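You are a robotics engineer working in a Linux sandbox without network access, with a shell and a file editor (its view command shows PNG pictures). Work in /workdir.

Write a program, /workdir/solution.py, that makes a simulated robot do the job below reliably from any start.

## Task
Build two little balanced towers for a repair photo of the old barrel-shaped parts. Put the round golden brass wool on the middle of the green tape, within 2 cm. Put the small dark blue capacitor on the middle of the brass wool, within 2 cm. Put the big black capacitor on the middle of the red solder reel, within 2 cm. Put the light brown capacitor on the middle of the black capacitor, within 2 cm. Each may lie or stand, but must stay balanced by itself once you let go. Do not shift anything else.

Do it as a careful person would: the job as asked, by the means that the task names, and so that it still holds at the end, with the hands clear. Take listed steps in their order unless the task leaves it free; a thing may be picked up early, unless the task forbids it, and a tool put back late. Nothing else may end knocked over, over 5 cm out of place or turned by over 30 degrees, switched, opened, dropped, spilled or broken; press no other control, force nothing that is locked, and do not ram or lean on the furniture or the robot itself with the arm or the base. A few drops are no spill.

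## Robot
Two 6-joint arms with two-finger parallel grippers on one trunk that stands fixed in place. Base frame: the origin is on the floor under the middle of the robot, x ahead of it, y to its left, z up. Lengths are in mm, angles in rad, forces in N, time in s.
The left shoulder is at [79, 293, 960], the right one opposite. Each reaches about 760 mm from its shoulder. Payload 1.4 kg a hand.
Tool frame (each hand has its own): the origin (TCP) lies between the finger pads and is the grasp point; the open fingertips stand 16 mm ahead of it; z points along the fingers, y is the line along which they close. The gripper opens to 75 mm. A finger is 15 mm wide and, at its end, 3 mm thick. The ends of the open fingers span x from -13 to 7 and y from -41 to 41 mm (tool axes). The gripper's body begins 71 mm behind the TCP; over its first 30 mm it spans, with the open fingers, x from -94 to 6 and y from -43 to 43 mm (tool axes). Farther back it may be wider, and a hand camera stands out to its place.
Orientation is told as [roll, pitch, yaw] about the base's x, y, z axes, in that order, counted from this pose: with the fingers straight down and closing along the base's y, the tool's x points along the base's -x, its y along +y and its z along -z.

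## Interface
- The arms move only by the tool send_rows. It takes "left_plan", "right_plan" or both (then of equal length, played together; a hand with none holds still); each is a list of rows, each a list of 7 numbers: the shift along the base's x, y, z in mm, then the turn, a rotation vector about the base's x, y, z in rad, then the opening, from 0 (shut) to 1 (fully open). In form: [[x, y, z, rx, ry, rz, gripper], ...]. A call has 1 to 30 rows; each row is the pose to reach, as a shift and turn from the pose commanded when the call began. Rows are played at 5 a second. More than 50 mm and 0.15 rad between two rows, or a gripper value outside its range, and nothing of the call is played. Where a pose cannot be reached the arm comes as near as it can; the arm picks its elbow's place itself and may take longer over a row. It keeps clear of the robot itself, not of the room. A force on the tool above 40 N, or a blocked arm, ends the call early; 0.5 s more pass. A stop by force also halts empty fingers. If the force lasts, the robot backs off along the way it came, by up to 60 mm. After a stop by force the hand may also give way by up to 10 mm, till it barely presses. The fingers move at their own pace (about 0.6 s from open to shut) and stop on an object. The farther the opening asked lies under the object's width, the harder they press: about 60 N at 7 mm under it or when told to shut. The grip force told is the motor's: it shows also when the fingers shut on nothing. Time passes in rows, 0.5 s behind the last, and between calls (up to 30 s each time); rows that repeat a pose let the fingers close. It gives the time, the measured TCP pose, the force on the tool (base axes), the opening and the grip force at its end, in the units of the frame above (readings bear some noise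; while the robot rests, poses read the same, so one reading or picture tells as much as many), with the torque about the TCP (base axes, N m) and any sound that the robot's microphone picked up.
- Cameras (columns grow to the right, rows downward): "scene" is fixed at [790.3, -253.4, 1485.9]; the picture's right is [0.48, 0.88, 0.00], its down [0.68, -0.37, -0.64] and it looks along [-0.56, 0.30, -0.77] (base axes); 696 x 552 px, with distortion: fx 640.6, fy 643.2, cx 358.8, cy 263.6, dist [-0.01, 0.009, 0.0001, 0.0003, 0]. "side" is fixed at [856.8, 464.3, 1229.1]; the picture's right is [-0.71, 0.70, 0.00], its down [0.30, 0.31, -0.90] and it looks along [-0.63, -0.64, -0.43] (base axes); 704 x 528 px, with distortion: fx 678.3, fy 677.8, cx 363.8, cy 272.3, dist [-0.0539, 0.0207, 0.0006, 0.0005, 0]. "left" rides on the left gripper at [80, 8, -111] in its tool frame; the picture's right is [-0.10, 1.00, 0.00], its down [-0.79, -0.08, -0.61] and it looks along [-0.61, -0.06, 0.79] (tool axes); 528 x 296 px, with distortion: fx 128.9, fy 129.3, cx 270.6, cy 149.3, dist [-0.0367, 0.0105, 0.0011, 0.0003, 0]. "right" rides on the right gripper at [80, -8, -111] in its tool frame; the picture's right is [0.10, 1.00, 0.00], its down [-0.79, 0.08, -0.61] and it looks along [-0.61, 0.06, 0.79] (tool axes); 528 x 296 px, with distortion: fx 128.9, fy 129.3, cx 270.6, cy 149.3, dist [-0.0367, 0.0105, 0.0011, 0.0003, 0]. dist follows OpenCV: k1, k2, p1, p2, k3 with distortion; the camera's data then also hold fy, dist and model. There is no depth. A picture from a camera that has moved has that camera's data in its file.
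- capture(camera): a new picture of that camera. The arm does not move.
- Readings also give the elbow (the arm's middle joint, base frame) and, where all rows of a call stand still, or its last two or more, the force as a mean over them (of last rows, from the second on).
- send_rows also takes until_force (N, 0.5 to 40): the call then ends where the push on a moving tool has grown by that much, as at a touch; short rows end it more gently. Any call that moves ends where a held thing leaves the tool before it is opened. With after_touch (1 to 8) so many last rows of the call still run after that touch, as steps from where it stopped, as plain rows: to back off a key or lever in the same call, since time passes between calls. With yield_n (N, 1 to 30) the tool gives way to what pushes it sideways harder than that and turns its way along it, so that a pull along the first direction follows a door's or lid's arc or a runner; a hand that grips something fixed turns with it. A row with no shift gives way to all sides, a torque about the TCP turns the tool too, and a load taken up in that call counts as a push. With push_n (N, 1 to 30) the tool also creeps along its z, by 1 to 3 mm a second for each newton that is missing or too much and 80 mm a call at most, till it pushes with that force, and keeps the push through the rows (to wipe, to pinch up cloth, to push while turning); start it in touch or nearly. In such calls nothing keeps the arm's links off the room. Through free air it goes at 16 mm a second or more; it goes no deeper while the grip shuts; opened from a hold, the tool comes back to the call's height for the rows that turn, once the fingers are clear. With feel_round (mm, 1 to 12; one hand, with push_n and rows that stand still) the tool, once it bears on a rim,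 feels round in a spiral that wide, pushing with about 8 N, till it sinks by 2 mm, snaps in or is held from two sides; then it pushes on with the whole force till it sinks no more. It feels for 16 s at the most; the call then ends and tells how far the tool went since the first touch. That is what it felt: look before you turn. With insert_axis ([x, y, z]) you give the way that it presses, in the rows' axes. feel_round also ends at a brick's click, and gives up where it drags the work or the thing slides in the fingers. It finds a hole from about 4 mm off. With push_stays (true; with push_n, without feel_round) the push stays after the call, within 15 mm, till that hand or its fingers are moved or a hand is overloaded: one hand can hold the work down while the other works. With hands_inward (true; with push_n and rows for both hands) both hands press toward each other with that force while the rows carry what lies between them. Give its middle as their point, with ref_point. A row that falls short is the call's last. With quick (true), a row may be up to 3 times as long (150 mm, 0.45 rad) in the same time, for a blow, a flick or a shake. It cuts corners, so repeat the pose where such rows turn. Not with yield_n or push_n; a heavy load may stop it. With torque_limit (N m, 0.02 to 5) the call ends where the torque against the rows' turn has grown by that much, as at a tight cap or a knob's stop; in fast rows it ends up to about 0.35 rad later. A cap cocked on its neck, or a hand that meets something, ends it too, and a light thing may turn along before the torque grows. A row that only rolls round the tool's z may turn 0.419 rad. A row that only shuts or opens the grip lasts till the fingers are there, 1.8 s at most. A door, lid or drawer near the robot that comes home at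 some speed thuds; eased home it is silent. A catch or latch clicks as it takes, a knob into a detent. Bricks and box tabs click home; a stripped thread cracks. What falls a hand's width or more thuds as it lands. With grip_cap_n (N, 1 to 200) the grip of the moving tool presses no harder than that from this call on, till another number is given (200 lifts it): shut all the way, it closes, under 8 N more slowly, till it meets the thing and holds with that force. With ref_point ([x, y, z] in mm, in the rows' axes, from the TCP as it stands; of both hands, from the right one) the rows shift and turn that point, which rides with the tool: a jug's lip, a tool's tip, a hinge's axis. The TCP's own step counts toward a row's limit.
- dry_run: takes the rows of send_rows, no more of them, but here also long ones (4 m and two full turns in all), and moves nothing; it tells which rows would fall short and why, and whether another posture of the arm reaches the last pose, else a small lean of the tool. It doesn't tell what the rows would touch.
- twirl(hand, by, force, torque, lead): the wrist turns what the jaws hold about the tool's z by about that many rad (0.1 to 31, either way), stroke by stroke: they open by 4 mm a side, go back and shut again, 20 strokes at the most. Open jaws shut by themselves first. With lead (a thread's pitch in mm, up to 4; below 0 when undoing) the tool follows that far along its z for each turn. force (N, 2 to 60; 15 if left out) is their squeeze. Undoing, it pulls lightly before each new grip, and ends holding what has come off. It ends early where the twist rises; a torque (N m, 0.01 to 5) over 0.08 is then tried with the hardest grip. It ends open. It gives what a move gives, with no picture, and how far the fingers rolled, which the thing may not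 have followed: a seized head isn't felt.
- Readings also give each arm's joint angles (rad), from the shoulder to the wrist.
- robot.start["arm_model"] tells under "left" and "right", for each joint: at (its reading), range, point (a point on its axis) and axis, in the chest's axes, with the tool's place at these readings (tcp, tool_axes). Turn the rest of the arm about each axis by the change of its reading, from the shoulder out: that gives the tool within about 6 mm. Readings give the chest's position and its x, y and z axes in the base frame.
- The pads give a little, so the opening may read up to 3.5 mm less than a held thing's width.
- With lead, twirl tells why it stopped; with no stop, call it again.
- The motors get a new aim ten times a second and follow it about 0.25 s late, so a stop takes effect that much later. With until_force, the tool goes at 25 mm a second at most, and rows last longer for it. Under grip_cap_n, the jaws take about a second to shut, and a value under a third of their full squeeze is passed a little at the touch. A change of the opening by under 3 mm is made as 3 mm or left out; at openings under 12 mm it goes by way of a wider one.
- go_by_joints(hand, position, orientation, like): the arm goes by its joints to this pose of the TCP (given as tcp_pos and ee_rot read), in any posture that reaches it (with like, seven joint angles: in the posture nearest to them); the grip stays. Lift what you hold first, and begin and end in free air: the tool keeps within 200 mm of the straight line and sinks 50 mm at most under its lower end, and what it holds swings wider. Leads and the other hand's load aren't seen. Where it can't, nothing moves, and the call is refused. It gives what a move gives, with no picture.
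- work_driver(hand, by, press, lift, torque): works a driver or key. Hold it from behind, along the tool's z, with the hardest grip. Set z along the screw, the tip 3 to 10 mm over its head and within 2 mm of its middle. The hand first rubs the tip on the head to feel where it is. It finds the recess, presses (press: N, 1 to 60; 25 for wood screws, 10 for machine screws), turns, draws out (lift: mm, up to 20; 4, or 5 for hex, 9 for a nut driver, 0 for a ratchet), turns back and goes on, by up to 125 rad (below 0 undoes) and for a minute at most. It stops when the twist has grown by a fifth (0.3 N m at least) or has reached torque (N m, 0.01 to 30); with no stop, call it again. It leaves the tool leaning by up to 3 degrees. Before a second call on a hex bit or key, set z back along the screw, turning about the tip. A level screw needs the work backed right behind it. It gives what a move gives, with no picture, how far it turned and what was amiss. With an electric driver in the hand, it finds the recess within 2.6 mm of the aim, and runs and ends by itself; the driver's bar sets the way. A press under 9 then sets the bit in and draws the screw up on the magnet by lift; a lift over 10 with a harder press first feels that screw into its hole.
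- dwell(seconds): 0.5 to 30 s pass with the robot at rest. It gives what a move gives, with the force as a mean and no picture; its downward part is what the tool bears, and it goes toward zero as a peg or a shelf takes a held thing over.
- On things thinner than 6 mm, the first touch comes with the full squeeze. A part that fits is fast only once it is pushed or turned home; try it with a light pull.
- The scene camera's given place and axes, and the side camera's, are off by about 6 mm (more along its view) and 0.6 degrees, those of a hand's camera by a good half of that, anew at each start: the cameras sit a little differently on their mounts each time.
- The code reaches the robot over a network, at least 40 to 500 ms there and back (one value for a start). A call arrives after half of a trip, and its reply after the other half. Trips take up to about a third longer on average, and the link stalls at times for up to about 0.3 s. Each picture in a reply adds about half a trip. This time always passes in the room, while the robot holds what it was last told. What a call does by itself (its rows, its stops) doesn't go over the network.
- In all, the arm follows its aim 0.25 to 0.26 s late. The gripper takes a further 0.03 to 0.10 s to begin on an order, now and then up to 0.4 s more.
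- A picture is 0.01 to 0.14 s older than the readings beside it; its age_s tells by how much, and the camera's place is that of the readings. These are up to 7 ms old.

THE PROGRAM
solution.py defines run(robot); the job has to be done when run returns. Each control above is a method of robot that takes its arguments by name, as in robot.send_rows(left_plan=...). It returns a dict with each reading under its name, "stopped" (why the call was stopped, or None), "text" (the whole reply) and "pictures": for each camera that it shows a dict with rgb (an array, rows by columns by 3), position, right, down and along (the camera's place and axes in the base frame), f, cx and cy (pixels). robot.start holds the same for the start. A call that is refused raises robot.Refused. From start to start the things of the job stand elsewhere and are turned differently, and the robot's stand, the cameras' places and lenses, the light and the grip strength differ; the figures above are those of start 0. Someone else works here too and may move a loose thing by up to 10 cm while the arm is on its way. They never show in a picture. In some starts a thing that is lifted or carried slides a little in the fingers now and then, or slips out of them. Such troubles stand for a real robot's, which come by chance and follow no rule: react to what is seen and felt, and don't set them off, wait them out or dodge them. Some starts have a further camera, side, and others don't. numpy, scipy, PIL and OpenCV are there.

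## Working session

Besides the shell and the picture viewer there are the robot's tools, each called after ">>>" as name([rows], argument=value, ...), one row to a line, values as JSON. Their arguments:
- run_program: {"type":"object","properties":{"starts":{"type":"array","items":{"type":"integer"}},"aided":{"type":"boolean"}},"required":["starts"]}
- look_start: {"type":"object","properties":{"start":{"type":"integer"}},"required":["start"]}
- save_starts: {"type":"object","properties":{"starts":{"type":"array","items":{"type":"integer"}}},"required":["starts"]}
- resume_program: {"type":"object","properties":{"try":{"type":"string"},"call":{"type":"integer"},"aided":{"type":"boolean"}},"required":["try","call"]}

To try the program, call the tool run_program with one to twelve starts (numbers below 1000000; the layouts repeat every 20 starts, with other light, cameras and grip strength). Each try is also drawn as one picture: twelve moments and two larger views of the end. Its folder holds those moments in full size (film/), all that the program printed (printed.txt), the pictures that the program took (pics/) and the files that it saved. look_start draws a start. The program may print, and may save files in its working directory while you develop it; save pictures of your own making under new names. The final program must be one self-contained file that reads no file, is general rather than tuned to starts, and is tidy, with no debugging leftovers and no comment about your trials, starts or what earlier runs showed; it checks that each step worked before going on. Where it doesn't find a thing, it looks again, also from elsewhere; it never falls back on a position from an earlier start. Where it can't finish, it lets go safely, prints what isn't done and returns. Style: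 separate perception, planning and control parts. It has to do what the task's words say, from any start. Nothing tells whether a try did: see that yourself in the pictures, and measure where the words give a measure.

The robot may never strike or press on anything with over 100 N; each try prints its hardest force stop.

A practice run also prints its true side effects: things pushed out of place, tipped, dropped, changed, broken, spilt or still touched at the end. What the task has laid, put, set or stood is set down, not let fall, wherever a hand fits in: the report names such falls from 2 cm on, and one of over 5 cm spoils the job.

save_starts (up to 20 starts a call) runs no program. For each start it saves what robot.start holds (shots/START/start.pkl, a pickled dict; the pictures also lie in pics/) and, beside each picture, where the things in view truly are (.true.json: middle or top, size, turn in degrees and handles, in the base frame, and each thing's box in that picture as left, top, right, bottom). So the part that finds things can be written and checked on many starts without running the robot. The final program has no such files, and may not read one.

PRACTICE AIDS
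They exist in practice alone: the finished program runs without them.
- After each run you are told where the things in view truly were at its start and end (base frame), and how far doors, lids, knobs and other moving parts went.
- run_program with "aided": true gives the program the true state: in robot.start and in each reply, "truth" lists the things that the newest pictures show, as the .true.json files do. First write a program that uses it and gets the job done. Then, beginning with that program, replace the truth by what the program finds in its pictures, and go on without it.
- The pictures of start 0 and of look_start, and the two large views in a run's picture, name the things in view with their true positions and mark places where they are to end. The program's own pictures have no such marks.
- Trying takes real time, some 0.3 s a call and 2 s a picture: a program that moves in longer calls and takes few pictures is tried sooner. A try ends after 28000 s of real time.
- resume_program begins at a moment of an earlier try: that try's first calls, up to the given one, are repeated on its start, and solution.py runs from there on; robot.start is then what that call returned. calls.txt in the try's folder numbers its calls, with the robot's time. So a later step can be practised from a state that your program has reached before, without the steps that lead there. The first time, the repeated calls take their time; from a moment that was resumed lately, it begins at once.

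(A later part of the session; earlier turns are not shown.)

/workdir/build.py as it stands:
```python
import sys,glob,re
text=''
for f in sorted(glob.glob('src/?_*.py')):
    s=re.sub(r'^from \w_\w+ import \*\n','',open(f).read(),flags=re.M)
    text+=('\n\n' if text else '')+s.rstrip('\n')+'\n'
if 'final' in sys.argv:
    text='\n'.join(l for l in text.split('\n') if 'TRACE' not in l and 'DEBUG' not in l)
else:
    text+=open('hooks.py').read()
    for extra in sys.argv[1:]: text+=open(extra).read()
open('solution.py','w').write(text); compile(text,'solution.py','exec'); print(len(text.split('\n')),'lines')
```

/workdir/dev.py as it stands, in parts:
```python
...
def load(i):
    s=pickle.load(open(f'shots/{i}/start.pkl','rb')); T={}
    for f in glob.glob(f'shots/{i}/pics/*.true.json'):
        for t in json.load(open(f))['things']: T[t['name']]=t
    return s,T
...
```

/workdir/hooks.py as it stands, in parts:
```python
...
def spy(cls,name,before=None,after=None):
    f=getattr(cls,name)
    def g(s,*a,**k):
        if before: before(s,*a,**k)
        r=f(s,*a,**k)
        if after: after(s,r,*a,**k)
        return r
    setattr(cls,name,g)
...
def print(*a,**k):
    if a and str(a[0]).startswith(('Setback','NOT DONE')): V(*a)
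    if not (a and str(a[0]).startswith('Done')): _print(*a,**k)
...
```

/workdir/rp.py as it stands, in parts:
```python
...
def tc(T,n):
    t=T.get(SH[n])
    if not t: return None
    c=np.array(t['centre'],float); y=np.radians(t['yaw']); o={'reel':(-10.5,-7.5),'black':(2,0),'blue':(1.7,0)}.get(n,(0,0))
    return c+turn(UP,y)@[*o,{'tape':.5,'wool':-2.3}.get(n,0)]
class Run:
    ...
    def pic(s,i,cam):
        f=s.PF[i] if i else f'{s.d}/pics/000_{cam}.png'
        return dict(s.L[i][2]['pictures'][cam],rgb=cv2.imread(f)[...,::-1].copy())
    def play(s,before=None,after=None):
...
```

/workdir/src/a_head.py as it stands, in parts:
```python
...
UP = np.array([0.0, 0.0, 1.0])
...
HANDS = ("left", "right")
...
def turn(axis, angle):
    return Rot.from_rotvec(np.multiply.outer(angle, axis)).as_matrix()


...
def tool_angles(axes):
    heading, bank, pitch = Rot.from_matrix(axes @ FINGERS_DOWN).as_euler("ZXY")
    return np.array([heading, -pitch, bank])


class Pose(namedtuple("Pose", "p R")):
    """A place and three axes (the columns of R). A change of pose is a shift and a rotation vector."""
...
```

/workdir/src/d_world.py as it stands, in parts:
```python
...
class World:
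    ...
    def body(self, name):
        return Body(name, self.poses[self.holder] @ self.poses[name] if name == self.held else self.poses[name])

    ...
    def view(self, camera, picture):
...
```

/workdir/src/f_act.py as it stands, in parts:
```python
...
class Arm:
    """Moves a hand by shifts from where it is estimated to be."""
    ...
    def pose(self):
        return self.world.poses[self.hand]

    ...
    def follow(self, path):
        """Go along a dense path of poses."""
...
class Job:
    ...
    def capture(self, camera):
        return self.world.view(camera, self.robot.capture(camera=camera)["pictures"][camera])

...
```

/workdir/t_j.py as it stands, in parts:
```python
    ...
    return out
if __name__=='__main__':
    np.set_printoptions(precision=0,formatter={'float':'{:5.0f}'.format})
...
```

```bash
cd /workdir; cat /tmp/bash_jobs.1000/b760cfd08091/stdout; kill -- -$(cat /tmp/bash_jobs.1000/b760cfd08091/pid) 2>/dev/null; cat dev.py; python3 - <<'E'
import pickle,glob
for d in sorted(glob.glob('runs/0[1-2]*_*')):
    try: L=pickle.load(open(d+'/log.pkl','rb'))
    except Exception: continue
    if not isinstance(L,tuple): print(d,'old'); continue
    L,EV=L
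    print(d[5:],len(L),'aided' if L[0][2].get('truth') else '-',[ (e[1][1],e[2]) for e in EV if e[0]=='take'], set(e[0] for e in EV)-{'follow','take','let_go','view','observe','recognises','recover','loosen'})
E
```

```text
import sys; sys.path.insert(0,'src')
import pickle,json,glob,numpy as np,cv2
np.set_printoptions(precision=2,suppress=True,linewidth=200)
SH={'tape':'insulating tape','reel':'reel of solder wire','wool':'brass wool','black':'big black capacitor','blue':'dark blue capacitor','brown':'bulged brown capacitor'}
def load(i):
    s=pickle.load(open(f'shots/{i}/start.pkl','rb')); T={}
    for f in glob.glob(f'shots/{i}/pics/*.true.json'):
        for t in json.load(open(f))['things']: T[t['name']]=t
    return s,T
def tpose(T,n):
    t=T[SH[n]]; c=np.array(t['centre'],float); y=np.radians(t['yaw']); cs,sn=np.cos(y),np.sin(y)
    off={'reel':(-10.5,-7.5),'black':(2,0),'blue':(1.7,0),'brown':(0,0)}.get(n,(0,0))
    c[:2]+=[cs*off[0]-sn*off[1],sn*off[0]+cs*off[1]]
    c[2]+={'tape':.5,'wool':-2.3}.get(n,0)
    return c,y
def sheet(ims,path,cols=4,w=480):
    ims=[cv2.resize(np.clip(i,0,255).astype(np.uint8),(w,w//3),interpolation=cv2.INTER_NEAREST) for i in ims]
    while len(ims)%cols: ims.append(ims[0]*0)
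    cv2.imwrite(path,np.vstack([np.hstack(ims[i:i+cols]) for i in range(0,len(ims),cols)])[...,::-1])
def truebody(T,n):
    from a_head import Pose,lying,KINDS
    from b_see import Body
    c,y=tpose(T,n)
    if T[SH[n]]['foot_top_z'][0]==780: c[2]=780+KINDS[n].below
    return Body(n,Pose(c,lying(y) if KINDS[n].length else np.eye(3)))
def picfiles(run):
    import os
    fs=sorted([f for f in glob.glob(f'{run}/pics/*.png') if not os.path.basename(f).startswith('000')],key=lambda f:int(os.path.basename(f).split('_')[0]))
    cs=[i for i,e in enumerate(pickle.load(open(f'{run}/log.pkl','rb'))[0]) if e[0]=='capture']
    assert len(fs)==len(cs),(len(fs),len(cs))
    return dict(zip(cs,fs))
runs/010_start1 old
011_start1 161 aided [('wool', 22), ('blue', 63), ('black', 101), ('brown', 139)] {'allow_slide', 'map_clutter'}
011_start2 209 aided [('black', 144), ('brown', 184)] {'allow_slide', 'map_clutter'}
011_start3 179 aided [('wool', 22), ('blue', 62), ('black', 103), ('brown', 144)] {'allow_slide', 'map_clutter'}
012_start0 189 aided [('wool', 13), ('blue', 54), ('black', 113), ('brown', 147)] {'allow_slide', 'map_clutter'}
012_start2 369 aided [('wool', 20), ('blue', 64), ('black', 102), ('brown', 139), ('black', 256), ('brown', 294)] {'allow_slide', 'map_clutter'}
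012_start4 142 aided [('wool', 17), ('blue', 50), ('black', 84), ('brown', 118)] {'allow_slide', 'map_clutter'}
012_start5 138 aided [('wool', 13), ('blue', 47), ('black', 77), ('brown', 112)] {'allow_slide', 'map_clutter'}
012_start6 153 aided [('wool', 14), ('blue', 54), ('black', 87), ('brown', 129)] {'allow_slide', 'map_clutter'}
012_start7 177 aided [('wool', 16), ('blue', 60), ('black', 101), ('brown', 147)] {'allow_slide', 'map_clutter'}
012_start8 200 aided [('wool', 18), ('blue', 61), ('blue', 103), ('black', 140), ('brown', 177)] {'allow_slide', 'map_clutter'}
012_start9 162 aided [('wool', 17), ('blue', 63), ('black', 104), ('brown', 140)] {'allow_slide', 'map_clutter'}
013_start10 136 aided [('wool', 15), ('blue', 51), ('black', 78), ('brown', 112)] {'map_clutter'}
013_start11 135 aided [('wool', 18), ('blue', 51), ('black', 79), ('brown', 114)] {'map_clutter'}
013_start12 127 aided [('wool', 15), ('blue', 46), ('black', 76), ('brown', 108)] {'map_clutter'}
013_start13 127 aided [('wool', 15), ('blue', 45), ('black', 78), ('brown', 110)] {'map_clutter'}
014_start14 127 aided [('wool', 18), ('blue', 50), ('black', 78), ('brown', 110)] {'map_clutter'}
014_start15 134 aided [('wool', 16), ('blue', 49), ('black', 83), ('brown', 113)] {'map_clutter'}
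014_start16 144 aided [('wool', 22), ('blue', 58), ('black', 92), ('brown', 122)] {'map_clutter'}
014_start17 132 aided [('wool', 16), ('blue', 50), ('black', 82), ('brown', 112)] {'map_clutter'}
014_start18 127 aided [('wool', 15), ('blue', 49), ('black', 82), ('brown', 109)] {'map_clutter'}
014_start19 133 aided [('wool', 15), ('blue', 47), ('black', 83), ('brown', 116)] {'map_clutter'}
014_start2 148 aided [('wool', 30), ('blue', 65), ('black', 98), ('brown', 130)] {'map_clutter'}
015_start20 374 aided [('wool', 16), ('wool', 33), ('blue', 72), ('blue', 90), ('black', 169), ('black', 241), ('brown', 320), ('brown', 346)] {'map_clutter'}
015_start21 211 aided [('wool', 16), ('wool', 33), ('blue', 66), ('blue', 88), ('black', 123), ('black', 139), ('brown', 170), ('brown', 189)] {'map_clutter'}
015_start23 221 aided [('wool', 15), ('wool', 35), ('blue', 77), ('blue', 93), ('black', 123), ('black', 141), ('brown', 182), ('brown', 200)] {'map_clutter'}
015_start24 221 aided [('wool', 16), ('wool', 35), ('blue', 76), ('blue', 96), ('black', 126), ('black', 148), ('brown', 181), ('brown', 197)] {'map_clutter'}
016_start20 152 aided [('wool', 16), ('blue', 59), ('black', 93), ('brown', 127)] set()
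016_start22 139 aided [('wool', 15), ('blue', 51), ('black', 84), ('brown', 119)] set()
016_start25 135 aided [('wool', 15), ('blue', 50), ('black', 82), ('brown', 114)] set()
016_start26 147 aided [('wool', 15), ('blue', 51), ('black', 84), ('brown', 125)] set()
017_start27 199 aided [('wool', 23), ('blue', 63), ('black', 95), ('black', 117), ('brown', 157), ('brown', 177)] set()
017_start28 170 aided [('wool', 22), ('blue', 57), ('blue', 78), ('black', 111), ('brown', 147)] set()
017_start29 158 aided [('wool', 16), ('blue', 50), ('blue', 70), ('black', 102), ('brown', 136)] set()
018_start30 198 aided [('wool', 15), ('blue', 49), ('blue', 68), ('black', 101), ('black', 121), ('brown', 156), ('brown', 175)] set()
018_start31 250 aided [('wool', 14), ('blue', 51), ('blue', 119), ('black', 152), ('black', 169), ('brown', 203), ('brown', 224)] set()
018_start32 216 aided [('wool', 15), ('blue', 52), ('blue', 73), ('black', 106), ('black', 135), ('brown', 172), ('brown', 193)] set()
019_start20 139 aided [] set()
021_start20 220 aided [('wool', 15), ('wool', 34), ('blue', 68), ('blue', 92), ('black', 124), ('black', 142), ('brown', 179), ('brown', 197)] set()
021_start33 341 aided [('wool', 17), ('wool', 34), ('blue', 77), ('blue', 102), ('black', 139), ('black', 161), ('brown', 335)] set()
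021_start34 241 aided [('wool', 20), ('wool', 37), ('blue', 74), ('blue', 98), ('black', 135), ('black', 161), ('brown', 195), ('brown', 217)] set()
022_start20 22 aided [] set()
023_start20 71 aided [('blue', 17), ('brown', 50)] set()
024_start20 221 aided [('blue', 20), ('blue', 103), ('brown', 157), ('brown', 196)] set()
025_start33 225 aided [('wool', 22), ('wool', 41), ('blue', 77), ('blue', 96), ('black', 131), ('black', 149), ('brown', 185), ('brown', 206)] set()
025_start35 222 aided [('wool', 16), ('wool', 33), ('blue', 70), ('blue', 90), ('black', 125), ('black', 148), ('brown', 180), ('brown', 202)] set()
025_start36 220 aided [('wool', 17), ('wool', 37), ('blue', 72), ('blue', 90), ('black', 125), ('black', 145), ('brown', 177), ('brown', 198)] set()
025_start37 221 aided [('wool', 15), ('wool', 35), ('blue', 68), ('blue', 88), ('black', 125), ('black', 147), ('brown', 179), ('brown', 198)] set()
```

```bash
cd /workdir; mkdir -p cache; cat > t_cache.py <<'E'
# cache the world just before the last pick of blue that ends on the wool
from rp import *
import copy,os
def span(r,name='blue',sup='wool'):
    held=None
    for k,e in enumerate(r.EV):
        if e[0]=='recognises' and e[1][1]==name: rec=k-1
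        if e[0]=='take': held=e[1][1]
        if e[0]=='let_go' and held==name and e[1][0]==sup: return rec,k
for d in sys.argv[1:]:
    r=Run(d)
    try: sp=span(r)
    except Exception: sp=None
    if not sp: continue
    idx={id(e):k for k,e in enumerate(r.EV)}
    def before(s,w,v,e):
        if idx[id(e)]==sp[0]:
            w.backdrop=None; pickle.dump((w,sp),open('cache/'+os.path.basename(d)+'.pkl','wb')); raise StopIteration
    try: r.play(before)
    except StopIteration: print(d,'ok',flush=True)
    except Exception as x: print(d,'fail',repr(x),flush=True)
E
export OMP_NUM_THREADS=1 OPENBLAS_NUM_THREADS=1; ls -d runs/01[1-8]_* runs/021_* runs/025_* | grep -v 011_start2 > /tmp/l; time (cat /tmp/l | xargs -n 6 -P 2 python3 t_cache.py 2>&1 | grep -v ok); ls cache | wc -l
```

```text
Still running in the background as job /tmp/bash_jobs.1000/bede32a158eb (pid 8124).
```

```bash
cd /workdir; cat /tmp/bash_jobs.1000/bede32a158eb/stdout; cat > t_blue.py <<'E'
# replay blue's pick and place from the cache; print errors at each look
from rp import *
import os
exec(os.environ.get('PATCH',''))
def replay(d):
    r=Run('runs/'+d); w,(a,b)=pickle.load(open(f'cache/{d}.pkl','rb')); v=None; out=[]
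    for e in r.EV[a:b+1]:
        name,args,i,m=e
        T=r.T[i]
        if name=='let_go':
            R=turn(UP,tool_angles(w.poses[w.holder].R)[0]); T=r.T[i-1]
            end=(tc(T,'blue')-tc(T,'wool'))@R; est=(w.body('blue').pose.p-w.poses['wool'].p)@R
            return out,end,est,np.degrees(tool_angles(w.poses[w.holder].R)[1]),w
        if name=='follow':
            w.follow(args[0],r.L[i][2])
        elif name=='view': w.mounts={h:Pose(*p) for h,p in m.items()}; v=w.view(args[0],r.pic(i,args[0]))
        elif name in('observe','recognises','recover'):
            getattr(w,name)(v,*args[1:])
            if w.held:
                R=turn(UP,tool_angles(w.poses[w.holder].R)[0])
                out.append((i,((w.body('blue').pose.p-w.poses['wool'].p)-(tc(T,'blue')-tc(T,'wool')))@R,(tc(T,'blue')-tc(T,'wool'))@R))
        elif hasattr(w,name): getattr(w,name)(*args)
if __name__=='__main__':
    for d in sys.argv[1:]:
        d=os.path.basename(d).replace('.pkl','')
        try: out,end,est,lean,w=replay(d)
        except Exception as x: print(d,'fail',repr(x)); continue
        print('%-12s lean %3.0f true'%(d,lean),(end-[0,0,25]),'| est-true at looks',' '.join('%s'%o[1] for o in out[-4:]),flush=True)
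E
export OMP_NUM_THREADS=1 OPENBLAS_NUM_THREADS=1; time (ls cache/*.pkl | xargs -n 12 -P 2 python3 t_blue.py > o1.txt 2>&1); sort o1.txt
```

```text
runs/015_start21 fail KeyError('wool')
runs/018_start31 fail KeyError('blue')
19
015_start20 fail KeyError('blue')
015_start23  lean  25 true [ 3.8 -0.9  0.3] | est-true at looks [-2.  -0.6  2.9] [-2.3 -1.2  2.9] [-1.  -0.8  2.9] [-0.6  0.3  2.1]
015_start24 fail KeyError('blue')
016_start20  lean  39 true [-1.1  0.8  0.3] | est-true at looks [-0.   0.4  0.5] [-0.1 -0.4  1.5] [-0.8 -0.1  0.5] [3.2 0.9 0.2]
016_start22  lean  38 true [-0.5 -0.6  0.3] | est-true at looks [-5.6 -0.   1.2] [-6.1  0.3  1.5] [-5.7  0.3  0.9] [-5.4  0.9  1.4]
016_start25  lean  25 true [ 1.7 -0.   0.3] | est-true at looks [-2.5 -1.4  0.9] [-2.2 -0.8  0.3] [-2.3 -1.1 -0.2] [-2.  -0.5 -0.9]
016_start26  lean  35 true [ 1.8 -2.2  0.3] | est-true at looks [-2.   2.2  2.2] [-1.   2.2  1.2] [-0.6  2.1  1.8] [-0.2  2.1  1.2]
017_start27  lean  35 true [-2.2 -0.8  0.3] | est-true at looks [0.8 0.9 3.6] [ 0.5 -0.1  3.5] [1.  0.1 3.9] [2.7 0.4 3.1]
017_start28  lean  23 true [-4.7 -1.9  0.3] | est-true at looks [-0.7  1.8 -0.7] [-0.   1.6  0.8] [-0.9  2.2  1.8] [-1.1  1.8  1.8]
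017_start29  lean  30 true [ 0.4 -0.9  0.3] | est-true at looks [0.9 0.7 2. ] [0.9 1.4 2.5] [1.1 1.3 2. ] [1.  1.3 2.4]
018_start30  lean  31 true [-0.1 -2.3  0.3] | est-true at looks [-0.3  1.2  0.4] [-0.2  2.1  0.8] [-0.4  2.   1.1] [-0.1  1.9  1.5]
018_start32  lean  30 true [ 1.2 -0.8  1.3] | est-true at looks [-3.2  0.9  4.6] [-2.1  1.1  3. ] [-2.8  0.3  3. ] [-2.4  0.8  2.6]
021_start20  lean  41 true [-0.3  0.1  0.3] | est-true at looks [-0.  -1.3  0.3] [ 0.5 -0.  -1. ] [ 1.2  0.2 -1.3] [ 2.1 -0.2 -0.8]
021_start33  lean  20 true [-0.1 -2.3  0.3] | est-true at looks [0.4 0.9 0.7] [-0.1  0.7  1.1] [-1.1  0.9  1.4] [-1.7  2.   1.1]
021_start34  lean  32 true [-5.9  0.3  0.3] | est-true at looks [3.9 0.8 0.6] [2.4 0.1 0.8] [ 2.5  0.6 -0.9] [ 5.4 -0.7 -0.6]
025_start33  lean  19 true [ 1.1 -1.5  0.3] | est-true at looks [0.5 0.7 1.2] [-0.7  0.7  1.9] [0.6 1.  1.2] [-0.4  0.8  1.2]
025_start35  lean  25 true [-4.5  1.4  0.3] | est-true at looks [-0.9 -0.2 -0. ] [ 0.1 -0.2 -1.1] [ 0.4 -0.1 -1.3] [-0.1  0.1 -1.5]
025_start36  lean  14 true [-3.3 -1.5  0.3] | est-true at looks [0.3 0.6 0. ] [-0.1  0.8  0.2] [-0.7  0.5  0.6] [-0.9  0.7  0.5]
025_start37  lean  29 true [ 1.4 -2.   0.3] | est-true at looks [-1.2  1.3 -1.3] [-1.   1.1  0.6] [-1.4  1.2  0.4] [-0.9  1.3  0.3]
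real	1m39.031s
user	2m45.805s
sys	0m2.390s
```

```bash
cd /workdir; python3 - <<'E'
import pickle
L,EV=pickle.load(open('runs/014_start15/log.pkl','rb'))
for e in EV:
    if e[0]!='follow' and e[2]<70: print(e[0],e[1],e[2])
E
```

```text
view ['scene', None] 0
recover ['scene', 'tape'] 0
recover ['scene', 'reel'] 0
recover ['scene', 'wool'] 0
recover ['scene', 'brown'] 0
recover ['scene', 'black'] 0
recover ['scene', 'blue'] 0
map_clutter ['scene'] 0
view ['left', None] 2
view ['right', None] 4
view ['scene', None] 5
observe ['scene', ['wool', 'reel', 'brown', 'black', 'tape', 'blue'], []] 5
view ['right', None] 7
observe ['right', ['wool'], ['wool']] 7
view ['right', None] 9
observe ['right', (), ()] 9
view ['right', None] 12
observe ['right', (), ()] 12
take ['right', 'wool'] 16
view ['right', None] 17
view ['right', None] 22
observe ['right', ['tape'], []] 22
view ['right', None] 24
observe ['right', (), ()] 24
view ['right', None] 26
observe ['right', (), ()] 26
view ['right', None] 31
observe ['right', (), ()] 31
let_go ['tape'] 32
view ['right', None] 34
observe ['right', ['wool'], ['wool']] 34
view ['scene', None] 36
observe ['scene', ['wool', 'reel', 'brown', 'black', 'tape', 'blue'], ['wool']] 36
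recover ['scene', 'tape'] 36
view ['right', None] 40
observe ['right', ['blue'], ['blue']] 40
view ['right', None] 42
observe ['right', (), ()] 42
view ['right', None] 44
observe ['right', (), ()] 44
take ['right', 'blue'] 49
view ['right', None] 50
view ['right', None] 53
observe ['right', ['tape'], []] 53
recover ['right', 'tape'] 53
view ['right', None] 55
observe ['right', (), ()] 55
view ['right', None] 60
observe ['right', (), ()] 60
view ['right', None] 65
observe ['right', (), ()] 65
let_go ['wool'] 66
view ['right', None] 68
observe ['right', ['blue'], ['blue']] 68
```

```bash
cd /workdir; python3 - <<'E'
import re
s=open('t_cache.py').read()
s=s.replace("if e[0]=='recognises' and e[1][1]==name: rec=k-1","if (e[0]=='recognises' and e[1][1]==name) or (e[0]=='observe' and e[1][0] in HANDS and list(e[1][1])==[name] and not held): rec=k-1")
s=s.replace("return rec,k\n","return rec,k\n        if e[0]=='let_go': held=None\n")
open('t_cache.py','w').write(s)
E
export OMP_NUM_THREADS=1 OPENBLAS_NUM_THREADS=1; ls -d runs/01[1-4]_* | grep -v 011_start2 > /tmp/l; time (cat /tmp/l | xargs -n 4 -P 2 python3 t_cache.py 2>&1 | grep -v ok); ls cache | wc -l
```

```text
40
real	5m5.535s
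user	9m14.282s
sys	0m0.714s
```

```bash
cd /workdir; cat sheet.py; python3 sheet.py runs/026_start215 054_right 057_right 060_right 066_right 069_right 2>&1 | tail -3; ls runs/026_start215/pics | head -60 | tr '\n' ' '
```

```text
import sys,cv2,numpy as np
d=sys.argv[1]; ims=[]
for n in sys.argv[2:]:
    im=cv2.imread(f'{d}/pics/{n}.png')[50:220,170:370]; im=(255*(im/255.)**0.7).astype(np.uint8)
    im=cv2.resize(im,None,fx=1.8,fy=1.8,interpolation=cv2.INTER_CUBIC); cv2.putText(im,n,(5,20),0,0.6,(0,255,255),2); ims.append(im)
while len(ims)%4: ims.append(ims[0]*0)
cv2.imwrite('v/m.png',np.vstack([np.hstack(ims[i:i+4]) for i in range(0,len(ims),4)]))
    im=cv2.imread(f'{d}/pics/{n}.png')[50:220,170:370]; im=(255*(im/255.)**0.7).astype(np.uint8)
       ~~~~~~~~~~~~~~~~~~~~~~~~~~~~~~~^^^^^^^^^^^^^^^^
TypeError: 'NoneType' object is not subscriptable
000_left.json 000_left.png 000_right.json 000_right.png 000_scene.json 000_scene.png 000_side.json 000_side.png 003_left.json 003_left.png 005_right.json 005_right.png 006_scene.json 006_scene.png 009_right.json 009_right.png 011_right.json 011_right.png 014_right.json 014_right.png 026_right.json 026_right.png 029_right.json 029_right.png 031_right.json 031_right.png 038_right.json 038_right.png 042_right.json 042_right.png 046_scene.json 046_scene.png 050_right.json 050_right.png 052_right.json 052_right.png 055_right.json 055_right.png 067_right.json 067_right.png 071_right.json 071_right.png 075_right.json 075_right.png 082_right.json 082_right.png 086_right.json 086_right.png 089_scene.json 089_scene.png 093_right.json 093_right.png 096_scene.json 096_scene.png 099_right.json 099_right.png 101_scene.json 101_scene.png 104_right.json 104_right.png 
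```

```bash
cd /workdir; python3 sheet.py runs/026_start215 050_right 052_right 055_right 067_right 071_right 075_right 082_right 086_right; export OMP_NUM_THREADS=1 OPENBLAS_NUM_THREADS=1; time (ls cache/*.pkl | xargs -n 10 -P 2 python3 t_blue.py > o1.txt 2>&1); sort o1.txt | grep -E '^01[1-4]'
```

```text
011_start1   lean  22 true [4.8 0.7 0.3] | est-true at looks [-1.   0.6  0.6] [-0.9 -0.2  0.3] [-0.6  0.4  1.1] [-0.4 -0.3 -0. ]
011_start3   lean  27 true [ 2.3 -0.8  0.3] | est-true at looks [-2.2 -0.7 -0.3] [-2.2  0.3 -0.4] [-3.2  0.1  0. ] [-0.9 -0.3 -0.8]
012_start0   lean  42 true [ 4.1 -0.9  0.3] | est-true at looks [0.2 0.1 1.4] [0.5 0.1 1.5] [-0.2  0.2  2.4] [-0.8 -0.1  2.5]
012_start2   lean  42 true [3.8 0.6 0.3] | est-true at looks [-2.8  0.1 -0.9] [-2.1  0.6 -0.5] [-2.4  2.1 -0.9] [-3.   1.3  0.1]
012_start4   lean  37 true [ 2.3 -1.3  0.3] | est-true at looks [-1.5  0.5 -0.5] [-1.8  0.6  0.2] [-1.2  1.1 -0.4] [-1.5  1.2  0.2]
012_start5   lean  26 true [ 1.7 -0.   0.3] | est-true at looks [-2.1 -0.9  1.3] [-2.3 -0.2  1.3] [-1.2 -0.4 -0.5] [-2.4 -0.1 -0.3]
012_start6   lean  36 true [ 3.  -1.7  0.3] | est-true at looks [2.1 1.7 4. ] [0.5 0.5 5.3] [0.8 2.  4.4] [1.9 1.8 3.5]
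012_start7   lean  36 true [3.3 0.6 0.3] | est-true at looks [-2.1 -0.4  1.1] [-1.1 -0.4  1. ] [-0.3  0.6 -0.1] [-0.4  0.4  0.1]
012_start8   lean  20 true [4.8 0.5 0.3] | est-true at looks [ 5.5 -1.5 -2.3] [ 4.4 -2.7 -2.8] [ 4.9 -1.  -1.4] [ 5.  -0.5 -1.8]
012_start9   lean  32 true [ 1.  -1.6  0.3] | est-true at looks [1.2 0.2 3.2] [1.4 0.7 3. ] [2.  0.1 2.6] [5.2 0.7 2.3]
013_start10  lean  25 true [-3.2 -2.8  0.3] | est-true at looks [1.8 1.5 1. ] [1.2 1.6 2.2] [1.2 1.2 1.7] [1.2 2.  1.2]
013_start11  lean  24 true [ 2.8 -0.3  0.3] | est-true at looks [-1.4  0.2  2.4] [-1.6 -0.7  2.6] [-2.1 -0.5  1.9] [-2.8  0.1  2. ]
013_start12  lean  20 true [ 2.6 -0.5  0.3] | est-true at looks [-3.1  0.6  3.2] [-3.2  1.   2.2] [-4.   0.5  3.7] [-5.2  0.5  3.8]
013_start13  lean  30 true [-1.9 -1.  -0.7] | est-true at looks [-1.8  0.2  1. ] [-3.1 -0.6  2.6] [-2.7  0.1  2. ] [-4.   0.2  2.8]
014_start14  lean  18 true [-2.7 -1.7  0.3] | est-true at looks [ 0.2 -0.2  2. ] [-0.8  0.4  1.4] [-0.2  0.7  1.1] [0.1 0.5 0.9]
014_start15  lean  24 true [-0.5  0.1  0.3] | est-true at looks [-0.3  0.8  0.7] [-0.  -0.6 -1.1] [-0.5  0.2 -0.8] [-0.9 -0.5 -2.4]
014_start16  lean  14 true [ 2.1 -1.4  0.3] | est-true at looks [-1.9  1.1  0.7] [-1.9  0.9  1.7] [-2.8  1.   2.2] [-3.   0.6  2.5]
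014_start17  lean  30 true [-2.2  0.7  2.3] | est-true at looks [ 1.4 -0.6 -0.3] [ 0.6 -0.  -1.9] [ 0.5 -0.8  0.1] [-0.9 -0.8  0. ]
014_start18  lean  14 true [ 3.2 -1.6  0.3] | est-true at looks [-2.7 -0.2 -0. ] [-3.3 -0.5  1.3] [-4.2 -0.   1.4] [-4.2 -0.1  1.3]
014_start19  lean  19 true [-3.3 -1.6  0.3] | est-true at looks [ 1.3 -0.1  2.4] [ 1.2 -0.3  2.6] [1.  0.3 2.5] [0.9 0.6 1.8]
014_start2   lean  36 true [ 2.5 -1.2  0.3] | est-true at looks [-1.6  0.4 -0.9] [-2.5  0.5  0.4] [-1.3  1.9  0. ] [ 1.9  0.4 -0.3]
real	3m15.715s
user	5m42.931s
sys	0m4.989s
```

View /workdir/v/m.png

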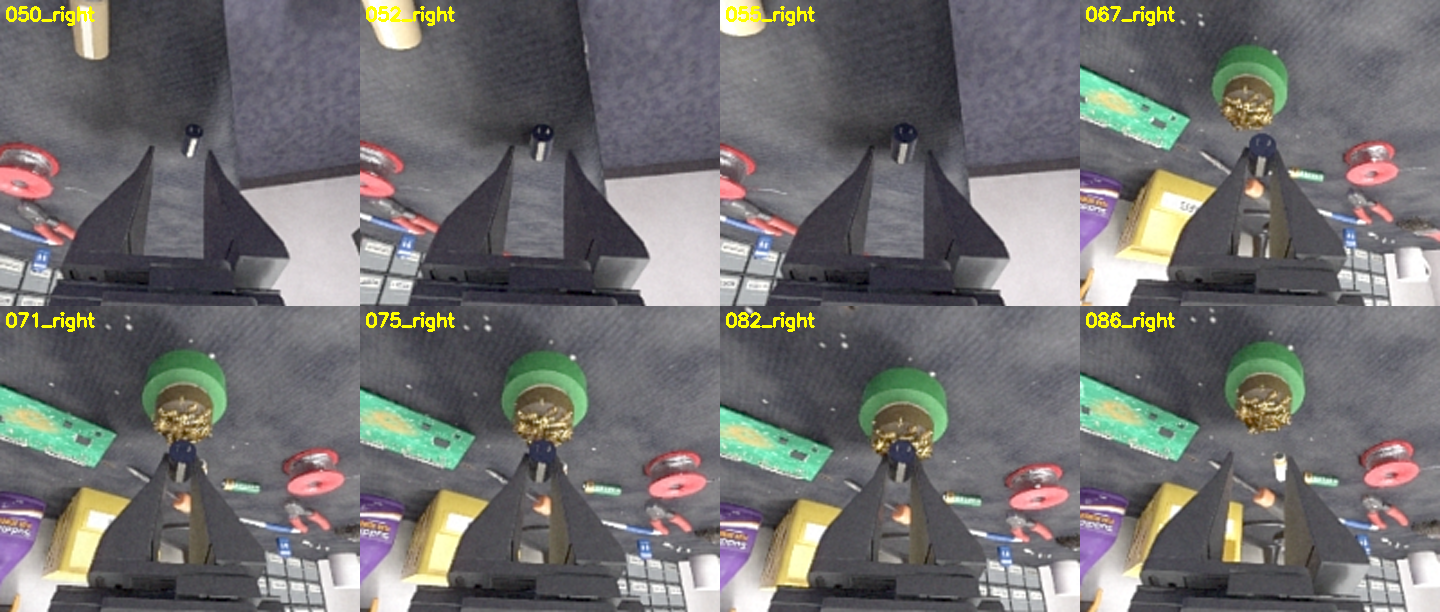

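```bash
cd /workdir; cat > x_fixed.py <<'E'

# experiment: only the first tower; fixed cameras are captured (not used) just before blue is lowered
STEPS=STEPS[:2]
_lower=Arm.lower
def _low(arm,goal,beyond,**k):
    if arm.load=='blue' and arm.opening==0:
        for c in JOB[0].fixed_cameras: JOB[0].capture(c)
    return _lower(arm,goal,beyond,**k)
Arm.lower=_low
JOB=[]
spy(Job,'begin',before=lambda s:JOB.append(s))
E
python3 build.py x_fixed.py
```

```text
1747 lines
```

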